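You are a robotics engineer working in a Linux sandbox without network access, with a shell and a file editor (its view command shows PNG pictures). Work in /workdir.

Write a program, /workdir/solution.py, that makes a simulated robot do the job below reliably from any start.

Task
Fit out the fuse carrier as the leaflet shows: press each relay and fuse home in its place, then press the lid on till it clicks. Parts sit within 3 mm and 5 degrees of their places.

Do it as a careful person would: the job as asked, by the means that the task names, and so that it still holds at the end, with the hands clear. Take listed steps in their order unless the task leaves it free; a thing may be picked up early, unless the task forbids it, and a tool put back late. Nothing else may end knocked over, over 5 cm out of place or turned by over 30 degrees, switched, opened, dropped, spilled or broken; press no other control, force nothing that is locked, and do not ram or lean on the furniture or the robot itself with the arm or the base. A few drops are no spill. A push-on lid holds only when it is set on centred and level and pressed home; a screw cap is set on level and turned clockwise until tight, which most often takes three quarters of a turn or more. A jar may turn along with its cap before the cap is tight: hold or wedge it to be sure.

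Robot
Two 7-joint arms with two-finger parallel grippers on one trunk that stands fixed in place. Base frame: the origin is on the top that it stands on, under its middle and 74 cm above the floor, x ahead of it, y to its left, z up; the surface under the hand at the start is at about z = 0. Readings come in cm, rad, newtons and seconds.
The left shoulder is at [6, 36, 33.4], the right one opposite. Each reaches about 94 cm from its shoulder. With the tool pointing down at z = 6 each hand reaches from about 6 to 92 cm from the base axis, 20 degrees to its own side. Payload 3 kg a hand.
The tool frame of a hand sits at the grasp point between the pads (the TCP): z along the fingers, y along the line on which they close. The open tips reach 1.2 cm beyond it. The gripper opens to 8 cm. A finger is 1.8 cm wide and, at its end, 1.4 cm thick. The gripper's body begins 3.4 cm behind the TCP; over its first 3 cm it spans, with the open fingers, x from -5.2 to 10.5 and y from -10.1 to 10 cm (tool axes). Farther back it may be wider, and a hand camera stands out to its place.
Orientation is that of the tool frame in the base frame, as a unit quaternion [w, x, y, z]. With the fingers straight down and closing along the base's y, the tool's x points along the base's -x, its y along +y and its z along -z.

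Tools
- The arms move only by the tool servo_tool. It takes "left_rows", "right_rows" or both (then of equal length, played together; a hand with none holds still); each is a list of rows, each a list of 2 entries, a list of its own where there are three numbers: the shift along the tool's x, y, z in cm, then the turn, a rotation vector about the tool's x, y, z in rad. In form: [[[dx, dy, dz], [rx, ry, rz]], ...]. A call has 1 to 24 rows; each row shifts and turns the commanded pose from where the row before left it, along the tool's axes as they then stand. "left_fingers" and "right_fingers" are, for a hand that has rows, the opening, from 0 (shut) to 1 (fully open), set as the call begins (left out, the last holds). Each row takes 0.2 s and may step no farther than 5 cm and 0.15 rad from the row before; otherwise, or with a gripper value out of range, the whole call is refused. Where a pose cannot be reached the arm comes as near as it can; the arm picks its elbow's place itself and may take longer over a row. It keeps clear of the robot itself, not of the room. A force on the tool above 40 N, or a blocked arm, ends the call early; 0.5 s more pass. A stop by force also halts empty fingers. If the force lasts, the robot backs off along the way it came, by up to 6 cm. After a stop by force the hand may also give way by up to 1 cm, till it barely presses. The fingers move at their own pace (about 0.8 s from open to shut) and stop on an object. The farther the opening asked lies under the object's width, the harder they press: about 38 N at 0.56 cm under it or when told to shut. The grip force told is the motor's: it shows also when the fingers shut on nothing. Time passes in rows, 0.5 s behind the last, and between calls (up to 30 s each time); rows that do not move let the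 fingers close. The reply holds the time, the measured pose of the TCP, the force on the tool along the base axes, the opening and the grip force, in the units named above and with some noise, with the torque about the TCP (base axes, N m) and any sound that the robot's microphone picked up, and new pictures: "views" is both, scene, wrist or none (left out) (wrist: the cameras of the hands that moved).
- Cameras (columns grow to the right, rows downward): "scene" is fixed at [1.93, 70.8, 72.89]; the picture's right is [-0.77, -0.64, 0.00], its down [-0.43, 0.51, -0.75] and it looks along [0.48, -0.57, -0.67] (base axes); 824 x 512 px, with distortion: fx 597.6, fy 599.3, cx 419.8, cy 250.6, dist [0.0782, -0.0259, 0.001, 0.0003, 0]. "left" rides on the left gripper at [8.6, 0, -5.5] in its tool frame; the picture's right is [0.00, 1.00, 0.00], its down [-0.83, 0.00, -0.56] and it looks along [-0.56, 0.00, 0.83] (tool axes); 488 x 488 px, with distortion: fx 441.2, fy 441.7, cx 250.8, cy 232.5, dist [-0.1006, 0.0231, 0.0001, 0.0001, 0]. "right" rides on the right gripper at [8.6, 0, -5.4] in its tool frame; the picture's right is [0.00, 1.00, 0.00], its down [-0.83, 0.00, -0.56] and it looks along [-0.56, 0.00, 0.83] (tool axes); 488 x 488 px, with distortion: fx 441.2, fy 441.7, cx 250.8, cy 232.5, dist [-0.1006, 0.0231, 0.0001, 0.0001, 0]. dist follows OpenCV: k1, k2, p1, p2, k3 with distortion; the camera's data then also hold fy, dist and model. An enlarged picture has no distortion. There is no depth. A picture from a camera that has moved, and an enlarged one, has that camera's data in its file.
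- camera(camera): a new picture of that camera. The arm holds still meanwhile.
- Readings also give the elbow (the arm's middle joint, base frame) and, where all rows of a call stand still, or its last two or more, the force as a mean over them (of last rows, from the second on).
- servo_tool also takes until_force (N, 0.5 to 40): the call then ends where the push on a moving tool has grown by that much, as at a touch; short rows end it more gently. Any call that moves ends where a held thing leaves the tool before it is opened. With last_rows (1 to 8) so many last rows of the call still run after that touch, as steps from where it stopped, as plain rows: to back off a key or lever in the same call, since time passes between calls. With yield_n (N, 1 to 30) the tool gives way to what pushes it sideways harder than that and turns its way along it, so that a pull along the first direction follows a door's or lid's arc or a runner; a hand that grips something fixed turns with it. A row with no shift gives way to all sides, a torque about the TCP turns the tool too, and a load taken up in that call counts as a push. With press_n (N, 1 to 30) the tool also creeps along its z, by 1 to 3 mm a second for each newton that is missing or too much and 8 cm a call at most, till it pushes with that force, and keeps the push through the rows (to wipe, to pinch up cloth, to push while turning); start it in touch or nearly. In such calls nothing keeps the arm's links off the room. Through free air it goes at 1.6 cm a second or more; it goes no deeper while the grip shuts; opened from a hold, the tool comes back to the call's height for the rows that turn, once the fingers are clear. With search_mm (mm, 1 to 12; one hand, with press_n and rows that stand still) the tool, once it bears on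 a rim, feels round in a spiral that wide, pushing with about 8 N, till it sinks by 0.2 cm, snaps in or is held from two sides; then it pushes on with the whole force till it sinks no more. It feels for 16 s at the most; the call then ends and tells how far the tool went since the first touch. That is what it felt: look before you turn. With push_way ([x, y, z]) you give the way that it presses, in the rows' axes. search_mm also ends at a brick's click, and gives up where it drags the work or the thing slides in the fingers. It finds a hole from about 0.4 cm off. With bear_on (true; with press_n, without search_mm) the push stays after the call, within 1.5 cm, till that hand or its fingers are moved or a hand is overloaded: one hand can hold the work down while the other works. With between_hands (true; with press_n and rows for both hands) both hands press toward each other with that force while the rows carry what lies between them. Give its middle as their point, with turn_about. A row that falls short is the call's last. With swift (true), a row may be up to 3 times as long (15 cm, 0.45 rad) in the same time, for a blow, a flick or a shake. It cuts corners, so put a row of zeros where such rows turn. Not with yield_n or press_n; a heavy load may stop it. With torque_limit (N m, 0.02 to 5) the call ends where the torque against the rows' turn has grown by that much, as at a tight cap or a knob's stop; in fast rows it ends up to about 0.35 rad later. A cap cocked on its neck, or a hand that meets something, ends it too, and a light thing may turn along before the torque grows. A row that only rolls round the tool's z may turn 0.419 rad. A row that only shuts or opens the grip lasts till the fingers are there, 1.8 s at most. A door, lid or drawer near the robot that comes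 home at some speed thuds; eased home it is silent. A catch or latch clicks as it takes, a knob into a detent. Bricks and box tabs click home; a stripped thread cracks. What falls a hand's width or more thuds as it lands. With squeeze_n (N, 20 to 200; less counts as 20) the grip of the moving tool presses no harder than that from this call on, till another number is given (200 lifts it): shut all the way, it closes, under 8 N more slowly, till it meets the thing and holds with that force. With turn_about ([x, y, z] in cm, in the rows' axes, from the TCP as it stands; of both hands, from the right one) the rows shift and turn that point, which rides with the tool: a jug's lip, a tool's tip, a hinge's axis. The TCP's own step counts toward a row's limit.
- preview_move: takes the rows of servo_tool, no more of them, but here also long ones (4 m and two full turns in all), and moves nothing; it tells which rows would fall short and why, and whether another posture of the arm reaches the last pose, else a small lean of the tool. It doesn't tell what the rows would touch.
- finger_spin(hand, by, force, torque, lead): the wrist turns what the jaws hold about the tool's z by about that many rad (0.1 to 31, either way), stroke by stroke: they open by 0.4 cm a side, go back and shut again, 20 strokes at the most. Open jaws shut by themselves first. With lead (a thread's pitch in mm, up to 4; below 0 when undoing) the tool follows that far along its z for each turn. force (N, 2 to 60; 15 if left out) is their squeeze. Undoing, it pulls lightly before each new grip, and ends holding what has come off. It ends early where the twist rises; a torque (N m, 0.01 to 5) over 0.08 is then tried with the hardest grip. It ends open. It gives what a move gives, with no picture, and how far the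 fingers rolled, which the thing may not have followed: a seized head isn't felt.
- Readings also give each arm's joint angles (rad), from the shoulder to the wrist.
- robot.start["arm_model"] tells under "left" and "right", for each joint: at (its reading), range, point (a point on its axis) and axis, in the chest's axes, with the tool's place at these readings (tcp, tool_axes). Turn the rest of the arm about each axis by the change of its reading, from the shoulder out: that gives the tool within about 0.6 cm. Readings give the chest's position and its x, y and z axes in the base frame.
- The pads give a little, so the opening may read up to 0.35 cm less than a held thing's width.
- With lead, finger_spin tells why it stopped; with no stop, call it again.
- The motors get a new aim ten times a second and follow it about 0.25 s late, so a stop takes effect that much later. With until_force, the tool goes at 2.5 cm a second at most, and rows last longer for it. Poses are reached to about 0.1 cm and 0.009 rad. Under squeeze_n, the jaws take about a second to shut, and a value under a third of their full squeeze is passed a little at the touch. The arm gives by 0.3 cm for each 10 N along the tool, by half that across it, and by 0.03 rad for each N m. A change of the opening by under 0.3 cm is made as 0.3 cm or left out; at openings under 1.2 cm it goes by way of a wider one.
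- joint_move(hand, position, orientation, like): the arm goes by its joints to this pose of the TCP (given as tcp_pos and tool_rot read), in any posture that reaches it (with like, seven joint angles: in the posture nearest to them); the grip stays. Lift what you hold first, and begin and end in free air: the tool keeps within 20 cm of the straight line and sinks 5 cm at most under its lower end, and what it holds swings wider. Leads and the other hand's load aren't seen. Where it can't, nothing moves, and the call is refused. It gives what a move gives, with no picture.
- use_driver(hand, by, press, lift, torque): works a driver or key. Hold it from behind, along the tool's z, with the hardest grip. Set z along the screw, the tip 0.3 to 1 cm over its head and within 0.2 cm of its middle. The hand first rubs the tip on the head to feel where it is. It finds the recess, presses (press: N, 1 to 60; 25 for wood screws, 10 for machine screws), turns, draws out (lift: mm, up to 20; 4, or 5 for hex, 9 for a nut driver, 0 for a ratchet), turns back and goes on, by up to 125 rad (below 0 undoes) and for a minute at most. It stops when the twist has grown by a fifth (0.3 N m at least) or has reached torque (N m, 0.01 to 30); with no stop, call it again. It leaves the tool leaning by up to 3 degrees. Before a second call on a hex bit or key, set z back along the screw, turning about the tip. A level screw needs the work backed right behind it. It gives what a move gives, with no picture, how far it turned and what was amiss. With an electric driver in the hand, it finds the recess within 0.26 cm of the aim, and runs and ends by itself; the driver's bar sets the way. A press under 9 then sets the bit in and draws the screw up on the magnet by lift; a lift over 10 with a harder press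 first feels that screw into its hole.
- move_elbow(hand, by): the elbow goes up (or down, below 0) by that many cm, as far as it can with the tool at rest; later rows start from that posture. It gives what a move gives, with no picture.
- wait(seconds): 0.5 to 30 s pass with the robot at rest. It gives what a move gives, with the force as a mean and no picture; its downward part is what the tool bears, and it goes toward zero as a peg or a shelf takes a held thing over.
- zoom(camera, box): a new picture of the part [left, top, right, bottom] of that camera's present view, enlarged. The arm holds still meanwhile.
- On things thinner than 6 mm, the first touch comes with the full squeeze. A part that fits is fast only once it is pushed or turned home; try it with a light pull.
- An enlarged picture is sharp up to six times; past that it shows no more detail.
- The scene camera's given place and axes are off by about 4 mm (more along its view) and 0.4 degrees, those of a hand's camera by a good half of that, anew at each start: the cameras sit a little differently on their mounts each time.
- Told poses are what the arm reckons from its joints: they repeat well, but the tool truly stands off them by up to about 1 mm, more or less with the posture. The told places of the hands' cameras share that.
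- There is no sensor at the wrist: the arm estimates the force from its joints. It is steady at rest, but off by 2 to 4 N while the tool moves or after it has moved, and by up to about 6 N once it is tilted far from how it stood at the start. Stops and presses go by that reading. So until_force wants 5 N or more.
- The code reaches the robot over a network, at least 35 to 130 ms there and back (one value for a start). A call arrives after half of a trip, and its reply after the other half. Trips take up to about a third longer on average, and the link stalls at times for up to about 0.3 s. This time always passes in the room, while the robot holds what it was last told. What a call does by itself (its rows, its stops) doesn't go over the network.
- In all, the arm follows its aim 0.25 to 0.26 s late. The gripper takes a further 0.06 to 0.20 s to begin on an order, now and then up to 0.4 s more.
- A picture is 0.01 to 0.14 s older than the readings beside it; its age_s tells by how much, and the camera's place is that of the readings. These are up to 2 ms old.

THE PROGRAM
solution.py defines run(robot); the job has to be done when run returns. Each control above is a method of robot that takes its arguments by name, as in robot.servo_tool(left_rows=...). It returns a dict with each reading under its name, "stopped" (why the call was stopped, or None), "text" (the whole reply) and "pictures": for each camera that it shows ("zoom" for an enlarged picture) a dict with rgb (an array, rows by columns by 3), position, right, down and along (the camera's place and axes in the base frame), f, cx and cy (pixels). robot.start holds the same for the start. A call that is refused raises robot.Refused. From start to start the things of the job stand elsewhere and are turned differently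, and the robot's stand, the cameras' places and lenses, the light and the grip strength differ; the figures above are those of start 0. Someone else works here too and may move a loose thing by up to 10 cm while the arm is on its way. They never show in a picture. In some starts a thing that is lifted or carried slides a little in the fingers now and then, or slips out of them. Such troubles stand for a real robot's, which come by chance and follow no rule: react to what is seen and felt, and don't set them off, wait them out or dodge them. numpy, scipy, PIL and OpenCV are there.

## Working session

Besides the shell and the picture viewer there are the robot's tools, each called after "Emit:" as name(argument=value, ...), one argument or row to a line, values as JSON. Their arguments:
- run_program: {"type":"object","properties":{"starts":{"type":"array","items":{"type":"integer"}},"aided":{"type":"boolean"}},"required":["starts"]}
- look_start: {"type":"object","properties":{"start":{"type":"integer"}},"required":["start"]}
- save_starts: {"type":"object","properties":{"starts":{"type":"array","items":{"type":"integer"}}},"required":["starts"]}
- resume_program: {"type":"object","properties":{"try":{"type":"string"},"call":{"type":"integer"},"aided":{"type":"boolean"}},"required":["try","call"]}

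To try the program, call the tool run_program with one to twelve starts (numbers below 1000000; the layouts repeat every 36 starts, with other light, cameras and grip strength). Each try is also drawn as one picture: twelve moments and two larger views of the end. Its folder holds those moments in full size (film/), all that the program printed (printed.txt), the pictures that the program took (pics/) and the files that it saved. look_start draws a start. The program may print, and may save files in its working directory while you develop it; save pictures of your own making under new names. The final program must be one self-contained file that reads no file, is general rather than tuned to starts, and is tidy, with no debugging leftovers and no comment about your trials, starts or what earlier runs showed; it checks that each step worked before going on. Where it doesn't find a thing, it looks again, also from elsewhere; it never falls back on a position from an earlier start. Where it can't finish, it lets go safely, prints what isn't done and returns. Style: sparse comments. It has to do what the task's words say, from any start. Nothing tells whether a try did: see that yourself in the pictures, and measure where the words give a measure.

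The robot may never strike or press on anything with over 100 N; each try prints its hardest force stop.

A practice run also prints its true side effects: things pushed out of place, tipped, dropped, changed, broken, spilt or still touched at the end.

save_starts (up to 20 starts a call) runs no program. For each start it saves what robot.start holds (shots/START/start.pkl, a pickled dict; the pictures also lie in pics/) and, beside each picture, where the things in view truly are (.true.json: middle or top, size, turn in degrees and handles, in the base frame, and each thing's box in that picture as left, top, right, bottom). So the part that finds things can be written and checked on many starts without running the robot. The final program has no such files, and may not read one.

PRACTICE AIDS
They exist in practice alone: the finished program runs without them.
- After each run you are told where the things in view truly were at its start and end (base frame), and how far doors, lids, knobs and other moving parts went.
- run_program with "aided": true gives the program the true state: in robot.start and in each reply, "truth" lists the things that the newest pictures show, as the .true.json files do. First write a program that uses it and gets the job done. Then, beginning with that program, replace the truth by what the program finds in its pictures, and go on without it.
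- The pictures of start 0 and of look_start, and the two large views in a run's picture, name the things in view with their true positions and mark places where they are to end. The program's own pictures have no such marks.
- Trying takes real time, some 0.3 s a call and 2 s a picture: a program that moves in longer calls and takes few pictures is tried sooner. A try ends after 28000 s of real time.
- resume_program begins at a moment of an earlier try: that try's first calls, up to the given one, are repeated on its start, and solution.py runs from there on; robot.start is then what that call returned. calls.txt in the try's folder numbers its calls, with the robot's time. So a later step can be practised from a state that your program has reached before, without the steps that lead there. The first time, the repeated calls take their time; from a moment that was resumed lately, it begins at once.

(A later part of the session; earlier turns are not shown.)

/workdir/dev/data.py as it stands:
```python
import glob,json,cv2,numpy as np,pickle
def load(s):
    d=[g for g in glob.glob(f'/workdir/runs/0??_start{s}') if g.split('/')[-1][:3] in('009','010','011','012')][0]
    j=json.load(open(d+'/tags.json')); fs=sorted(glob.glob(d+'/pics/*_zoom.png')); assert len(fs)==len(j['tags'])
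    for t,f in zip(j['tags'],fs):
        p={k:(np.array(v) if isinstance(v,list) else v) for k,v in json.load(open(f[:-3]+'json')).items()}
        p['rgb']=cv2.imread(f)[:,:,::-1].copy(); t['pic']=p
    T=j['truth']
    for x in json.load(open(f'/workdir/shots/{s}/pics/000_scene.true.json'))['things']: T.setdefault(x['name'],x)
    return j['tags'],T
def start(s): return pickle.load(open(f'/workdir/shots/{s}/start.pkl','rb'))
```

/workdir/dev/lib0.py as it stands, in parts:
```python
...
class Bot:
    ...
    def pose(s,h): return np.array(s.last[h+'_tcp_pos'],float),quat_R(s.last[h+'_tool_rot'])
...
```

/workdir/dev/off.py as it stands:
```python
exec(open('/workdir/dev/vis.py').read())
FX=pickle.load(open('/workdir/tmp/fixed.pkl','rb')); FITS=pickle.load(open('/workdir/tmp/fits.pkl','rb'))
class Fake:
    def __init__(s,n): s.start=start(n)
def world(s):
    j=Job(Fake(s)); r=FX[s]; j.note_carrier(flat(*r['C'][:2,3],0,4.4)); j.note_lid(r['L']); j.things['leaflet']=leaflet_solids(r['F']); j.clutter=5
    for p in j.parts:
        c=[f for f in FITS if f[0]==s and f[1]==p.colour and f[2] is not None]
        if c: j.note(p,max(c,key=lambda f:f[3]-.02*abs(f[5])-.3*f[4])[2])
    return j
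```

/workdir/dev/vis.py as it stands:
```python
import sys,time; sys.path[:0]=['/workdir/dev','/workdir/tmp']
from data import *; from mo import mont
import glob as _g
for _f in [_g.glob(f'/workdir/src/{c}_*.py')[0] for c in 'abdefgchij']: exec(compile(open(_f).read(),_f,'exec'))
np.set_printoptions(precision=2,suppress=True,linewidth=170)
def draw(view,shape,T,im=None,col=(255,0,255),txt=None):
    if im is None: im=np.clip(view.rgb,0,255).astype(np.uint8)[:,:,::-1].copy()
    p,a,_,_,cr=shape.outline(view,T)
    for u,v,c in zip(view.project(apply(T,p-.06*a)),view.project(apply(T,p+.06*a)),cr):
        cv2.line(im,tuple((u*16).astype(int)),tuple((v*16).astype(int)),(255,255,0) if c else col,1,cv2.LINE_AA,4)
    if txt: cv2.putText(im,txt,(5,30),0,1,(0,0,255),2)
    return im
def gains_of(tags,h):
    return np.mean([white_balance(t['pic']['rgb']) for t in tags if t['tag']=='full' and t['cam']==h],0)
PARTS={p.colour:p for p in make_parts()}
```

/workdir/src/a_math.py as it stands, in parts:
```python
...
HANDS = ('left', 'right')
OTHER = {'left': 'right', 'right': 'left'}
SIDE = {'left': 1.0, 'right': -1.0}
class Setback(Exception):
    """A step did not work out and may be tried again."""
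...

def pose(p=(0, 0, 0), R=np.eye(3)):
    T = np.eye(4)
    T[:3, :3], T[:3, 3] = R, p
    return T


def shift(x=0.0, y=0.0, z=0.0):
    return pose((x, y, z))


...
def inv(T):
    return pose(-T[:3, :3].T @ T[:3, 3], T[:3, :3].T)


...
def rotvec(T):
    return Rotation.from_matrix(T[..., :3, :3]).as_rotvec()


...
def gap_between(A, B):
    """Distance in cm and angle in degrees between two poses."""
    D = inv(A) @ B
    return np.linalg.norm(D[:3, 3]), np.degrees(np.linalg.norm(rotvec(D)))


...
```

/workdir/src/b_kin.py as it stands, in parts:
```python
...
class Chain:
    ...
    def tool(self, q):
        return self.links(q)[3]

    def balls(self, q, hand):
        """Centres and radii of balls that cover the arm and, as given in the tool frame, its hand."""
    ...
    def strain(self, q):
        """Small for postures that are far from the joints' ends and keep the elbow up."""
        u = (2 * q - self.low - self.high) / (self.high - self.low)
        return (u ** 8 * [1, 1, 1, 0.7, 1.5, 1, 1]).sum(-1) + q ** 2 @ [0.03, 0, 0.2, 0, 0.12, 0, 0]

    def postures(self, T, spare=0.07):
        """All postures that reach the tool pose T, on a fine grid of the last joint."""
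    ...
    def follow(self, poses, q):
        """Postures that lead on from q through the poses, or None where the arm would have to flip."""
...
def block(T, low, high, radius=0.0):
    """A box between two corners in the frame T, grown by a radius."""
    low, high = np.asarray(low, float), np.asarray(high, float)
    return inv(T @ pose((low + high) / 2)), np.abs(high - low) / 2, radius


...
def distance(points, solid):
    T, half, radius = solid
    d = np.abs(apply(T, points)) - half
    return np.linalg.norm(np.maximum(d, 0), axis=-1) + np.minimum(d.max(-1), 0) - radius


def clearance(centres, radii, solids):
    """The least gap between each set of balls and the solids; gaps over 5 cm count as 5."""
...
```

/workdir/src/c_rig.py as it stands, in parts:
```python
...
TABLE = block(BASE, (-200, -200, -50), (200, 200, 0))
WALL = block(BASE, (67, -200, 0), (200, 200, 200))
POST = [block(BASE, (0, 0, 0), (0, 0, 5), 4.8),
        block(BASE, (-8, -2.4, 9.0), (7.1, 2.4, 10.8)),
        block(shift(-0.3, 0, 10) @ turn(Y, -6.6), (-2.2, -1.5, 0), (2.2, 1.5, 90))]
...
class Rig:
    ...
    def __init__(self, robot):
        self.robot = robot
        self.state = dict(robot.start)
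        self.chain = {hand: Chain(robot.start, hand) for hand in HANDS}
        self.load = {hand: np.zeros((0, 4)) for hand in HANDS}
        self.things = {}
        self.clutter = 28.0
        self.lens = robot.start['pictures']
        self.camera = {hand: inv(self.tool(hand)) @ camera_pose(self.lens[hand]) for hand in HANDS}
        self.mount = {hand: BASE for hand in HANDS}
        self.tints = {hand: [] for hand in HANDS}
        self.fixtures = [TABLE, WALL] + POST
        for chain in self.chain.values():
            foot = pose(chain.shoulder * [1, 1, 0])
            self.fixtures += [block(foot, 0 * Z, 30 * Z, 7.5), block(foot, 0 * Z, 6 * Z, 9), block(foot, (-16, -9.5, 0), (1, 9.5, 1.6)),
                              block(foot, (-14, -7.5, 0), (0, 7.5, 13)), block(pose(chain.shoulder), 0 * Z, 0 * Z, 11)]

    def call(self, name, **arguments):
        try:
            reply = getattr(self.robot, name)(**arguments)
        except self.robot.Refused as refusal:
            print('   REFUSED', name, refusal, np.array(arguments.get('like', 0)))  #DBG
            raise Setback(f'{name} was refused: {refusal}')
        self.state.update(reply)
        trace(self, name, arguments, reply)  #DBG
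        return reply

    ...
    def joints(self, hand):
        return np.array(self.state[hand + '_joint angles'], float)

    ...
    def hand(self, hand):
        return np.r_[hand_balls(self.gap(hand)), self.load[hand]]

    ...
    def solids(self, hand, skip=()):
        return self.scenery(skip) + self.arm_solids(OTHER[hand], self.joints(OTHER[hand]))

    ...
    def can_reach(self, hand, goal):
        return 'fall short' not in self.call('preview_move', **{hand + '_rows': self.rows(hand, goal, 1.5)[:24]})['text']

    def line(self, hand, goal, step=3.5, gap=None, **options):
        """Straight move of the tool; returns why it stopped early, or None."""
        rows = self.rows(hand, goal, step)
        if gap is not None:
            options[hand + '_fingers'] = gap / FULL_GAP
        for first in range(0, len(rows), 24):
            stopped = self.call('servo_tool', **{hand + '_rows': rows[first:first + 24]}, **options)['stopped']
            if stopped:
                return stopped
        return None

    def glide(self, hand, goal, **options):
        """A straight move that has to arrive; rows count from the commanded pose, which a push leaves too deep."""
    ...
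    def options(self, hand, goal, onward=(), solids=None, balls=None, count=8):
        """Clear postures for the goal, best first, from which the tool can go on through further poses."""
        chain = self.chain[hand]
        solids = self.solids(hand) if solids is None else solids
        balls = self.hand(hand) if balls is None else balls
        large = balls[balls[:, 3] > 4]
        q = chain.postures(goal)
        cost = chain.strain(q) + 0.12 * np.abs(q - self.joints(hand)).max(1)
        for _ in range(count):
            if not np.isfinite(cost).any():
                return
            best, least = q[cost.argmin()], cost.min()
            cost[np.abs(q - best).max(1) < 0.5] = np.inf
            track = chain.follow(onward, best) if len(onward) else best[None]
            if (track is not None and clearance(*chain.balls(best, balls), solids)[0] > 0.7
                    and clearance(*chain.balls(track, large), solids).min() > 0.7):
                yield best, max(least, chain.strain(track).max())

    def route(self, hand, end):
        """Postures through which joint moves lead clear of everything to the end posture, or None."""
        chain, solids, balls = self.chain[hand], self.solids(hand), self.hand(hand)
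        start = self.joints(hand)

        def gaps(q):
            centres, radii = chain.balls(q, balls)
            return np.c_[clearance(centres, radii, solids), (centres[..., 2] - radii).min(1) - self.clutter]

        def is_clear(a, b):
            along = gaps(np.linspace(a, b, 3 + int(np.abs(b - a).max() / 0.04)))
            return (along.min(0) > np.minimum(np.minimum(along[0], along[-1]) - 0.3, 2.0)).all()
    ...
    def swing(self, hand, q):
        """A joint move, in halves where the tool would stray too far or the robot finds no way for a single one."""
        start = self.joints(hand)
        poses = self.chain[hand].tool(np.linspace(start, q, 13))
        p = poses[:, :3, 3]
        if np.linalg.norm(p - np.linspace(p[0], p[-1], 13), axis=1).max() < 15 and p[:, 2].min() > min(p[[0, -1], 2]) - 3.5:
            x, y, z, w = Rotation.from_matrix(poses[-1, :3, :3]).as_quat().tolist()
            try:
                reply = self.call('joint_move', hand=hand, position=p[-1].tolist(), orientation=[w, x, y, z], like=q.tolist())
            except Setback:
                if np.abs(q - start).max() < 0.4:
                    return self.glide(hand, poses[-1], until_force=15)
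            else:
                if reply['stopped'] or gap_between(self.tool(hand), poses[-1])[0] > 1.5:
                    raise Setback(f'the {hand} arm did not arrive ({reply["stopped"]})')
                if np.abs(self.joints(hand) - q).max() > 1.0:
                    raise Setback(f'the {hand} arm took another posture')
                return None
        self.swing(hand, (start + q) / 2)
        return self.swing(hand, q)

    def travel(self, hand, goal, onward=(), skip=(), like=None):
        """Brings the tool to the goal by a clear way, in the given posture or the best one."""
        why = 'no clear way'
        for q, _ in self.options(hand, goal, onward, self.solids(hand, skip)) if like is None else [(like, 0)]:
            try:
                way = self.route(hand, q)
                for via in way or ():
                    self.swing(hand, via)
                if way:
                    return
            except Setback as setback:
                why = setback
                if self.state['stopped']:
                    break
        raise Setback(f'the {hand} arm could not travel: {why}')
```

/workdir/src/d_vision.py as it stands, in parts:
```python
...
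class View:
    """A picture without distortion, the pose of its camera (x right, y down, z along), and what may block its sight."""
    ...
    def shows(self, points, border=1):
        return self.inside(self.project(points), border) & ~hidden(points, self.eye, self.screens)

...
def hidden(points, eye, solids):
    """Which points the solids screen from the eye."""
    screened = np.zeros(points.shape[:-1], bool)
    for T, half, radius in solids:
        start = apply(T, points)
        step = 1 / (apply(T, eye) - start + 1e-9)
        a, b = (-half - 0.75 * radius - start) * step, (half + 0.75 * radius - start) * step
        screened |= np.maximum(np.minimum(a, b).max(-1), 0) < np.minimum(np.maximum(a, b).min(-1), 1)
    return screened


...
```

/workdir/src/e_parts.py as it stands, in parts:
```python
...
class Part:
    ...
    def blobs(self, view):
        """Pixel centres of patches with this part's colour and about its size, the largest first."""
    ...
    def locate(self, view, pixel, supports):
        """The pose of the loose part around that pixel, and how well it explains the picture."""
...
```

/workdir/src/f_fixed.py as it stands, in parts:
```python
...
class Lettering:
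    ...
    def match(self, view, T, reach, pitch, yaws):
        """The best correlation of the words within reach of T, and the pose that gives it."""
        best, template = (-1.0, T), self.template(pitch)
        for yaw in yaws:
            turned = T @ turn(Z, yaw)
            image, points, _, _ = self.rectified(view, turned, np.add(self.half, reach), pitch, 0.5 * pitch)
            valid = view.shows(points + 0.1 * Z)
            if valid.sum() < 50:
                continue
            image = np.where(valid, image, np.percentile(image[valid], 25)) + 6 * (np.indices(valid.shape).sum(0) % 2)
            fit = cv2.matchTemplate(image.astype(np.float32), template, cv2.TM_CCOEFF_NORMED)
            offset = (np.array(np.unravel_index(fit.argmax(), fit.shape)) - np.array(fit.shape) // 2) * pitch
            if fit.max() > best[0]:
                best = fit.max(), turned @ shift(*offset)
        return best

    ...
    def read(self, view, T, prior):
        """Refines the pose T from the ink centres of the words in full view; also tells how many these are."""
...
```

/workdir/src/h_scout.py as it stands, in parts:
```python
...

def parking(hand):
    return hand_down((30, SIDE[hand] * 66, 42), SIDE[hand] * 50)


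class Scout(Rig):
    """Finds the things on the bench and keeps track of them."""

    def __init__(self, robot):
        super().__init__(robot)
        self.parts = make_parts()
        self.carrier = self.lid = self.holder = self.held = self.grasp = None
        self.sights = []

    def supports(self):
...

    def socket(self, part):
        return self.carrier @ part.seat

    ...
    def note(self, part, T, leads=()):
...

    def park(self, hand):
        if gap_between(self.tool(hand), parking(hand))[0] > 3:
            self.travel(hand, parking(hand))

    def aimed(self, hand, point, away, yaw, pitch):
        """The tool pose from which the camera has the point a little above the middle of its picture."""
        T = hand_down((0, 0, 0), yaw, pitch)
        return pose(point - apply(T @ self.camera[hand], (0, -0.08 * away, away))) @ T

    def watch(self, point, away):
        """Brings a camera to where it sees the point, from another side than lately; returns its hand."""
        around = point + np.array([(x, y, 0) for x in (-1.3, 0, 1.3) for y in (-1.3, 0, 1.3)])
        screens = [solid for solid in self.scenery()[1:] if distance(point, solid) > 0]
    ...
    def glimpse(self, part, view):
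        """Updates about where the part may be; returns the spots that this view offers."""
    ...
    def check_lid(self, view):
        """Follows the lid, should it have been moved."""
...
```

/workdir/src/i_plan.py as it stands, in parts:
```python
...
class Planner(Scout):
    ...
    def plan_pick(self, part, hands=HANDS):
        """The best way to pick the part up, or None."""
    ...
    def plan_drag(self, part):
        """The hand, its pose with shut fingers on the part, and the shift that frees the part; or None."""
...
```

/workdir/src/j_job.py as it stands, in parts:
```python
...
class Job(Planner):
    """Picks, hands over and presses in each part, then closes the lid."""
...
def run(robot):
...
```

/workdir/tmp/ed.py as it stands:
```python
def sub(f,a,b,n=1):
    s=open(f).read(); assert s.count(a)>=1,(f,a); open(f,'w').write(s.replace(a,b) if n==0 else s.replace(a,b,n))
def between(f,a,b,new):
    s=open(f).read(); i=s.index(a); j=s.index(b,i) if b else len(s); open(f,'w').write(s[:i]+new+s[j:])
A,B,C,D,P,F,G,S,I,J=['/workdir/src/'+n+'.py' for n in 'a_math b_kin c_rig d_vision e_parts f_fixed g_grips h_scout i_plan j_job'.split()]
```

```bash
cd /workdir && ls runs/021_start0 | grep -c '^v.*png'; python - <<'E'
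exec(open('tmp/ed.py').read())
between(C,"        self.fixtures = [TABLE, WALL] + POST","    def call(self",'''        self.fixtures = [TABLE, WALL] + POST + [solid for hand in HANDS for solid in self.stand(hand)]

    def stand(self, hand, spare=0.0):
        """The part of an arm that stays in place: column, foot, plate, housing and shoulder."""
        shoulder = pose(self.chain[hand].shoulder)
        foot = shift(*shoulder[:2, 3])
        return [block(foot, 0 * Z, 30 * Z, 7.5 + spare), block(foot, 0 * Z, 6 * Z, 9 + spare),
                block(foot, (-16, -9.5, 0), (1, 9.5, 1.6)), block(foot, (-14, -7.5, 0), (0, 7.5, 13), spare),
                block(shoulder, 0 * Z, 0 * Z, 11 + spare)]

''')
sub(C,'''    def line(self, hand''','''    def can_take(self, hand, goal):
        """Whether the robot knows of any posture for that tool pose."""
        D = inv(self.tool(hand)) @ goal
        rows = [[D[:3, 3].tolist(), rotvec(D).tolist()]]
        return 'no clear posture' not in self.call('preview_move', **{hand + '_rows': rows})['text']

    def line(self, hand''')
between(C,"        large = balls[balls[:, 3] > 4]","    def route(",'''        large, bulk = balls[balls[:, 3] > 4], balls[balls[:, 3] > 1]
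        q = chain.postures(goal)
        cost = chain.strain(q) + 0.12 * np.abs(q - self.joints(hand)).max(1)
        for _ in range(count):
            if not np.isfinite(cost).any():
                return
            best, least = q[cost.argmin()], cost.min()
            cost[np.abs(q - best).max(1) < 0.5] = np.inf
            if clearance(*chain.balls(best, balls), solids)[0] < 0.7:
                continue
            track = chain.follow(onward, best) if len(onward) else best[None]
            if track is not None and clearance(*chain.balls(track, large), solids).min() > 0.7:
                gap = clearance(*chain.balls(np.r_[[best], track], bulk), self.stand(OTHER[hand])).min()
                yield best, max(least, chain.strain(track).max()) + np.interp(gap, (0.7, 2.0, 3.2), (5, 1.2, 0))

''')
sub(C,'''                if np.abs(q - start).max() < 0.4:
                    return self.glide(hand, poses[-1], until_force=15)
''','''                if np.abs(q - start).max() < 0.4:
                    if not self.can_reach(hand, poses[-1]):
                        raise
                    return self.glide(hand, poses[-1], until_force=15)
''')
between(C,"        why = 'no clear way'",None,'''        why, tries = 'no clear way', 0
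        if not all(self.can_take(hand, T) for T in [goal, *onward[-1:]]):
            raise Setback(f'the {hand} arm has no posture for that place')
        for q, _ in self.options(hand, goal, onward, self.solids(hand, skip)) if like is None else [(like, 0)]:
            try:
                way = self.route(hand, q)
                for via in way or ():
                    self.swing(hand, via)
                if way:
                    return
            except Setback as setback:
                why, tries = setback, tries + 1
                if self.state['stopped'] or tries > 2:
                    break
        raise Setback(f'the {hand} arm could not travel: {why}')
''')
sub(C,"        chain, solids, balls = self.chain[hand], self.solids(hand), self.hand(hand)\n","        chain, balls = self.chain[hand], self.hand(hand)\n        solids = self.solids(hand) + self.stand(OTHER[hand], 1.5)\n")
between(S,"def parking(hand)","class Scout","\n")
between(S,"    def park(self","    def aimed(",'''    def park(self, hand):
        """Swings the arm out to its side, with the shoulder's housing turned away from the bench's middle."""
        s = SIDE[hand]
        q = np.array([2.1 * s, -0.1, -1.2 * s, 2.25, 0, 1.0, 0])
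        goal = self.chain[hand].tool(q)[0]
        if gap_between(self.tool(hand), goal)[0] > 3:
            try:
                self.travel(hand, goal, like=q)
            except Setback:
                self.travel(hand, goal)

''')
E
sed -n 1,14p src/h_scout.py; cat > dev/rv.py <<'E'
exec(open('/workdir/dev/vis.py').read())
def rundir(r): return _g.glob(f'/workdir/runs/{r}*')[0]
def rview(d,n):
    m=pickle.load(open(f'{d}/v{n:03d}.pkl','rb')); pic=dict(m['pic']); pic['rgb']=cv2.imread(f'{d}/v{n:03d}.png')[:,:,::-1].copy()
    v=View(pic,m['mount'],m['gains']); v.screens=m['screens']; v.meta=m; return v
def rjob(d,call):
    s=pickle.load(open(f'{d}/s{call:04d}.pkl','rb'))
    class R: start=s['start']
    j=Job(R()); j.state.update(s['state']); j.__dict__.update(s['job'])
    for p,x in zip(j.parts,s['parts']):
        p.pose,p.leads,p.seated=x
        if p.colour==s['held']: j.held=p
    return j
def report(*a): pass
E
cat > tmp/p1.py <<'E'
exec(open('/workdir/dev/rv.py').read())
import cProfile,pstats
d=rundir('021'); print(sorted(_g.glob(d+'/s0*.pkl'))[:8])
j=rjob(d,int(sorted(_g.glob(d+'/s0*.pkl'))[1][-8:-4]))
for h in HANDS:
    s=SIDE[h]; print(j.chain[h].tool(np.array([2.1 * s, -0.1, -1.2 * s, 2.25, 0, 1.0, 0]))[0])
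def T_(n,f):
    t=time.process_time(); w=time.time(); f(); print(n,round(time.process_time()-t,2),round(time.time()-w,2))
j.park=lambda h:None; j.travel=lambda *a,**k:None
T_('watch',lambda:j.watch(np.array([34,41,1.]),28))
v=rview(d,22)
T_('glimpse',lambda:[j.glimpse(p,v) for p in j.parts])
T_('lid',lambda:j.check_lid(v))
v=rview(d,23); p=j.parts[1]
T_('locate',lambda:p.locate(v,p.blobs(v)[0],j.supports()))
cProfile.run("p.locate(v,p.blobs(v)[0],j.supports())",'tmp/prof'); pstats.Stats('tmp/prof').sort_stats('cumtime').print_stats(14)
E
python tmp/p1.py | cut -c1-150 | grep -v '^$'
```

```text
114

# ---------------------------------------------------------------- finding things

SURVEY = [(37, 6), (19, 20), (34, 39)]
SEARCH = [(30, 0), (42, 22), (42, -22), (16, 16), (16, -16), (26, 44), (26, -44), (46, 44), (46, -44),
          (3, 15), (3, -15), (12, 56), (12, -56), (58, 30), (58, -30), (36, 64), (36, -64)]
FOUND = 0.42



class Scout(Rig):
    """Finds the things on the bench and keeps track of them."""

    def __init__(self, robot):
['/workdir/runs/021_start0/s0021.pkl', '/workdir/runs/021_start0/s0032.pkl', '/workdir/runs/021_start0/s0040.pkl', '/workdir/runs/021_start0/s0052.pkl
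[[-0.61  0.78 -0.12 36.64]
 [ 0.79  0.62 -0.   -3.59]
 [ 0.07 -0.09 -0.99 27.6 ]
 [ 0.    0.    0.    1.  ]]
[[ -0.61   0.78  -0.12  36.64]
 [  0.79   0.62  -0.   -75.59]
 [  0.07  -0.09  -0.99  27.6 ]
 [  0.     0.     0.     1.  ]]
watch 0.1 0.1
glimpse 0.38 0.4
lid 6.41 6.41
locate 0.53 0.53
Sat Jan  2 18:34:45 2027    tmp/prof
         52823 function calls in 0.544 seconds
   Ordered by: cumulative time
   List reduced from 176 to 14 due to restriction <14>
   ncalls  tottime  percall  cumtime  percall filename:lineno(function)
        1    0.000    0.000    0.544    0.544 {built-in method builtins.exec}
        1    0.000    0.000    0.544    0.544 <string>:1(<module>)
        1    0.000    0.000    0.540    0.540 /workdir/src/e_parts.py:73(locate)
       25    0.013    0.001    0.449    0.018 /workdir/src/d_vision.py:164(score)
       19    0.000    0.000    0.441    0.023 /workdir/src/e_parts.py:88(laid)
       87    0.089    0.001    0.414    0.005 /workdir/src/d_vision.py:102(hidden)
        1    0.002    0.002    0.384    0.384 /workdir/src/e_parts.py:95(rummage)
     2511    0.320    0.000    0.320    0.000 {method 'reduce' of 'numpy.ufunc' objects}
      934    0.000    0.000    0.155    0.000 {method 'min' of 'numpy.ndarray' objects}
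      621    0.000    0.000    0.146    0.000 {method 'max' of 'numpy.ndarray' objects}
        3    0.000    0.000    0.092    0.031 /workdir/src/e_parts.py:160(settle)
        6    0.002    0.000    0.074    0.012 /workdir/src/d_vision.py:223(fit)
```

```bash
cd /workdir && python - <<'E'
exec(open('tmp/ed.py').read())
sub(A,"def pose(p=",'''def largest(v):
    """The largest of the three coordinates; faster than a reduction."""
    return np.maximum(np.maximum(v[..., 0], v[..., 1]), v[..., 2])


def pose(p=''')
sub(B,"    return np.linalg.norm(np.maximum(d, 0), axis=-1) + np.minimum(d.max(-1), 0) - radius","    return np.sqrt(np.maximum(d, 0) ** 2 @ np.ones(3)) + np.minimum(largest(d), 0) - radius")
sub(D,"np.maximum(np.minimum(a, b).max(-1), 0) < np.minimum(np.maximum(a, b).min(-1), 1)","np.maximum(largest(np.minimum(a, b)), 0) < np.minimum(-largest(-np.maximum(a, b)), 1)")
sub(F,"            valid = view.shows(points + 0.1 * Z)\n","            valid = cv2.resize(view.shows(points[1::3, 1::3] + 0.1 * Z).astype(np.float32), image.shape[::-1]) > 0.5\n")
sub(S,"FOUND = 0.42\n\n\n","FOUND = 0.42\nPARKED = np.array([-2.1, 0, 1.2, 2.0, 0, 1.7, 0])\n\n")
sub(S,'''        s = SIDE[hand]
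        q = np.array([2.1 * s, -0.1, -1.2 * s, 2.25, 0, 1.0, 0])
        goal = self.chain[hand].tool(q)[0]''','''        goal = self.chain[hand].tool(PARKED)[0]''')
sub(S,"like=q)","like=PARKED)")
sub('tmp/p1.py',"np.array([2.1 * s, -0.1, -1.2 * s, 2.25, 0, 1.0, 0])","PARKED")
sub('tmp/p1.py','"p.locate(v,p.blobs(v)[0],j.supports())"','"j.check_lid(rview(d,22))"')
E
python tmp/p1.py | cut -c1-150 | grep -v '^$'
```

```text
['/workdir/runs/021_start0/s0021.pkl', '/workdir/runs/021_start0/s0032.pkl', '/workdir/runs/021_start0/s0040.pkl', '/workdir/runs/021_start0/s0052.pkl
[[-0.53 -0.78 -0.33 32.8 ]
 [-0.66  0.62 -0.42 69.77]
 [ 0.53  0.   -0.85 34.29]
 [ 0.    0.    0.    1.  ]]
[[ -0.53   0.78  -0.33  32.8 ]
 [  0.66   0.62   0.42 -69.75]
 [  0.53   0.    -0.85  34.29]
 [  0.     0.     0.     1.  ]]
watch 0.1 0.1
glimpse 0.18 0.18
lid 0.58 0.59
locate 0.27 0.27
Sat Jan  2 18:35:29 2027    tmp/prof
         25935 function calls in 0.599 seconds
   Ordered by: cumulative time
   List reduced from 171 to 14 due to restriction <14>
   ncalls  tottime  percall  cumtime  percall filename:lineno(function)
        1    0.000    0.000    0.599    0.599 {built-in method builtins.exec}
        1    0.000    0.000    0.599    0.599 <string>:1(<module>)
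        1    0.000    0.000    0.591    0.591 /workdir/src/h_scout.py:142(check_lid)
        1    0.000    0.000    0.576    0.576 /workdir/src/f_fixed.py:40(search)
        3    0.030    0.010    0.576    0.192 /workdir/src/f_fixed.py:24(match)
       79    0.001    0.000    0.261    0.003 /workdir/src/d_vision.py:57(shows)
       79    0.153    0.002    0.238    0.003 /workdir/src/d_vision.py:102(hidden)
       78    0.002    0.000    0.210    0.003 /workdir/src/f_fixed.py:10(rectified)
     2606    0.127    0.000    0.127    0.000 /workdir/src/a_math.py:53(apply)
      157    0.064    0.000    0.101    0.001 /workdir/src/d_vision.py:42(project)
       69    0.051    0.001    0.051    0.001 {matchTemplate}
      743    0.045    0.000    0.045    0.000 {method 'reduce' of 'numpy.ufunc' objects}
       73    0.000    0.000    0.033    0.000 {method 'min' of 'numpy.ndarray' objects}
```

```bash
cd /workdir && cat tmp/g3.py tmp/g4.py; cat > tmp/g5.py <<'E'
exec(open('/workdir/dev/off.py').read())
out=[]
for s in range(int(sys.argv[1]),36,2):
    j=world(s)
    for p in j.parts:
        if p.pose is None: print(s,p.colour,'nopose'); continue
        t=time.process_time(); k=j.plan_pick(p); d=None
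        if k is None or k.cost>8:
            d=j.plan_drag(p)
            print(s,p.colour,p.leads[0],'tilt',round(np.degrees(np.arccos(p.pose[2,2]))),'pick',k and round(k.cost,1),'drag',d and (d[0],d[2][:2]),round(time.process_time()-t,1),flush=True)
        out.append((s,p.colour,k and k.cost,d is not None))
        j.note(p,j.socket(p))
pickle.dump(out,open(f'tmp/g5_{sys.argv[1]}.pkl','wb'))
E
(OMP_NUM_THREADS=1 python tmp/g5.py 0 > tmp/g5_0.txt & OMP_NUM_THREADS=1 python tmp/g5.py 1 > tmp/g5_1.txt; wait); sort -n tmp/g5_[01].txt | sed 's/array//g'
```

```text
exec(open('dev/off.py').read())
ims=[]
for l in open('tmp/g2.txt'):
    if 'NONE' not in l: continue
    s,col=l.split()[:2]; s=int(s); j=world(s); p=[p for p in j.parts if p.colour==col][0]; c=p.leads[0]
    g=np.linspace(-13,13,260); P=np.stack(np.meshgrid(c[0]-g,c[1]-g,indexing='ij'),-1); H=np.zeros(P.shape[:2])
    im=np.full((260,260,3),255,np.uint8)
    for z in (.3,.8,1.5,3,5,7,10,14):
        Q=np.dstack([P,H*0+z]); ins=np.min([distance(Q,so) for so in j.scenery([p.name])[1:]],0)<0
        im[ins]=int(220-z*13)
    Q=np.dstack([P,H*0+c[2]]); im[np.min([distance(Q,so) for so in p.solids(p.pose)],0)<.05]=(0,0,255)
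    cv2.putText(im,f'{s} {col} {np.degrees(np.arccos(p.pose[2,2])):.0f}',(3,18),0,.6,(255,0,0),2); im[0]=0; im[:,0]=0; ims.append(im)
mont(ims,'tmp/a.png',6)
exec(open('dev/off.py').read())
for l in open('tmp/g2.txt'):
    if 'NONE' not in l: continue
    s,col=l.split()[:2]; s=int(s); j=world(s)
    for p in j.parts:
        if p.colour==col: break
        j.note(p,j.carrier@p.seat)
    t=time.time(); d=j.plan_drag(p); t=time.time()-t
    if d is None: print(s,col,'none',round(t,1)); continue
    j.note(p,p.levelled(pose(d[2])@p.pose)); k=j.plan_pick(p)
    print(s,col,d[0],'tilt',np.degrees(np.arccos(-d[1][2,2])).round(),d[2],round(t,1),k and round(k.cost,1))
1 red [47.63 -8.15  0.44] tilt 89 pick None drag None 1.3
2 orange [ 29.09 -11.73   1.05] tilt 86 pick None drag None 1.1
2 red [ 15.78 -13.53   0.41] tilt 90 pick None drag ('left', ([-6.5 , -3.75])) 2.3
3 orange [ 34.33 -23.14   0.45] tilt 90 pick 8.2 drag ('left', ([ 5.8 , -1.55])) 2.2
3 red [ 11.35 -20.86   0.44] tilt 90 pick 8.6 drag ('left', ([-1.55,  5.8 ])) 3.0
5 green [27.12  2.91  1.99] tilt 90 pick None drag ('right', ([11.59,  3.11])) 2.0
5 orange [ 12.26 -24.59   0.46] tilt 90 pick None drag ('right', ([2.33, 8.69])) 2.3
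7 green [ 12.4  -19.54   1.84] tilt 84 pick 11.8 drag ('left', ([-7.79,  4.5 ])) 4.0
7 orange [  2.2  -19.2    0.45] tilt 89 pick 9.5 drag ('right', ([-5.2,  3. ])) 3.9
9 blue [32.19  4.43  0.82] tilt 73 pick 9.1 drag ('right', ([1.55, 5.8 ])) 2.2
9 orange [ 16.9  -41.29   0.43] tilt 90 pick None drag ('right', ([ -0. , -10.5])) 1.6
9 red [ 15.85 -24.85   0.43] tilt 90 pick None drag ('right', ([-2.33,  8.69])) 4.3
10 grey [27.87 12.93  2.01] tilt 90 pick None drag ('right', ([-9.09,  5.25])) 2.9
11 green [37.46 -2.66  1.69] tilt 90 pick None drag None 1.8
13 orange [9.43 0.7  0.43] tilt 90 pick None drag None 1.7
13 red [25.95 -8.76  0.75] tilt 78 pick None drag ('left', ([ 4.5 , -7.79])) 2.2
14 blue [40.65  0.64  0.45] tilt 90 pick None drag None 0.3
15 red [22.28  5.5   0.72] tilt 90 pick None drag ('right', ([-6.  , 10.39])) 2.1
16 grey [28.01 23.2   2.02] tilt 90 pick None drag ('right', ([8.49, 8.49])) 2.3
17 red [38.09 -3.59  0.75] tilt 82 pick None drag None 0.6
19 orange [37.26 -4.92  0.85] tilt 85 pick None drag ('left', ([ 3.9 , -2.25])) 1.0
20 blue [35.68 -1.72  0.42] tilt 90 pick None drag None 0.4
21 blue [9.33 3.78 0.45] tilt 90 pick None drag ('right', ([0., 6.])) 2.0
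22 blue [ 37.45 -11.26   0.74] tilt 88 pick None drag ('left', ([  2.72, -10.14])) 1.5
22 red [ 21.75 -16.57   0.66] tilt 94 pick 9.6 drag ('left', ([-7.24,  1.94])) 2.3
24 blue [ 37.72 -13.51   0.72] tilt 90 pick None drag ('left', ([ 0. , 10.5])) 1.1
24 orange [ 22.51 -21.44   0.75] tilt 89 pick None drag ('left', ([-10.39,   6.  ])) 3.0
24 red [ 37.77 -34.33   0.42] tilt 90 pick 12.4 drag ('left', ([-5.8 , -1.55])) 2.2
25 blue [ 21.79 -16.67   1.02] tilt 90 pick None drag ('left', ([  3.11, -11.59])) 1.4
27 blue [  2.29 -14.74   0.43] tilt 90 pick 8.5 drag ('right', ([3., 0.])) 3.4
27 green [10.16 25.02  1.4 ] tilt 90 pick 8.5 drag ('left', ([ 4.5 , -7.79])) 2.8
29 orange [22.29  4.8   0.7 ] tilt 91 pick None drag ('right', ([-10.14,   2.72])) 2.7
30 grey [11.34 22.57  1.4 ] tilt 90 pick 11.0 drag ('right', ([-1.94, -7.24])) 4.4
30 red [  7.76 -24.43   0.42] tilt 90 pick 8.6 drag ('left', ([0. , 4.5])) 2.0
31 blue [ 22.42 -10.94   0.77] tilt 81 pick None drag ('left', ([-7.24, -1.94])) 2.0
33 orange [14.26 -8.71  0.45] tilt 90 pick None drag ('left', ([-6.5 , -3.75])) 2.8
33 red [  8.35 -16.63   0.45] tilt 89 pick 9.4 drag ('left', ([0.78, 2.9 ])) 3.2
34 blue [32.52 -5.52  0.74] tilt 87 pick None drag ('left', ([ 3.11, 11.59])) 0.6
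34 green [17.38 -3.84  1.68] tilt 85 pick None drag ('left', ([-6.  , 10.39])) 3.1
35 orange [42.11 -2.56  0.46] tilt 89 pick None drag ('right', ([-0. , -4.5])) 1.1
```

```bash
cd /workdir && ls && wc -l src/*.py && cat mk.sh res.sh lg.sh
```

```text
__pycache__
dev
lg.sh
mk.sh
pics
res.sh
runs
shots
solution.py
src
start0
tmp
    88 src/a_math.py
   148 src/b_kin.py
   265 src/c_rig.py
   253 src/d_vision.py
   199 src/e_parts.py
   129 src/f_fixed.py
    56 src/g_grips.py
   172 src/h_scout.py
   193 src/i_plan.py
   479 src/j_job.py
  1982 total
#!/bin/sh
# ./mk.sh        debug build;  ./mk.sh final;  ./mk.sh tN  (debug build + dev/tN.py)
cd /workdir
F="src/a_*.py src/b_*.py src/d_*.py src/e_*.py src/f_*.py src/g_*.py src/c_*.py src/h_*.py src/i_*.py src/j_*.py"
if [ "$1" = final ]; then cat $F | grep -v '#DBG$' > solution.py
elif [ -n "$1" ]; then cat $F dev/dbg.py dev/$1.py > solution.py
else cat $F dev/dbg.py > solution.py; fi
python -m py_compile solution.py && wc -l solution.py
#!/bin/sh
# ./res.sh RUN CALL [tN]: build that resumes from snapshot; dev/tN.py may define go(job)
cd /workdir
python - "$@" <<'X'
import sys,glob,base64,zlib
f=glob.glob(f'runs/{int(sys.argv[1]):03d}_*/s{int(sys.argv[2]):04d}.pkl'); f=[x for x in f if len(sys.argv)<5 or sys.argv[4] in x]; print(f); assert len(f)==1
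b=base64.b64encode(zlib.compress(open(f[0],'rb').read())).decode()
open('dev/_res.py','w').write(f"BLOB={b!r}\nimport base64,zlib\ndef go(job):\n    try: job.close()\n    except Setback as e: print('Giving up',e)\n    job.finish()\n"+(open(f'dev/{sys.argv[3]}.py').read() if len(sys.argv)>3 and sys.argv[3]!='-' else '')+"\ndef run(robot):\n    go(restore(robot,pickle.loads(zlib.decompress(base64.b64decode(BLOB)))))\n")
X
./mk.sh _res
#!/bin/sh
# ./lg.sh RUNDIRPREFIX : condensed log
for d in runs/$1*; do echo "#### $d"; grep -v '^  \[' $d/printed.txt | grep -v '^-- call\|^== find\|^   plan_meet\|^   plan_put\|again2' | sed 's/np.float64//g; s/array//g' | cut -c1-${2:-150}; done
```

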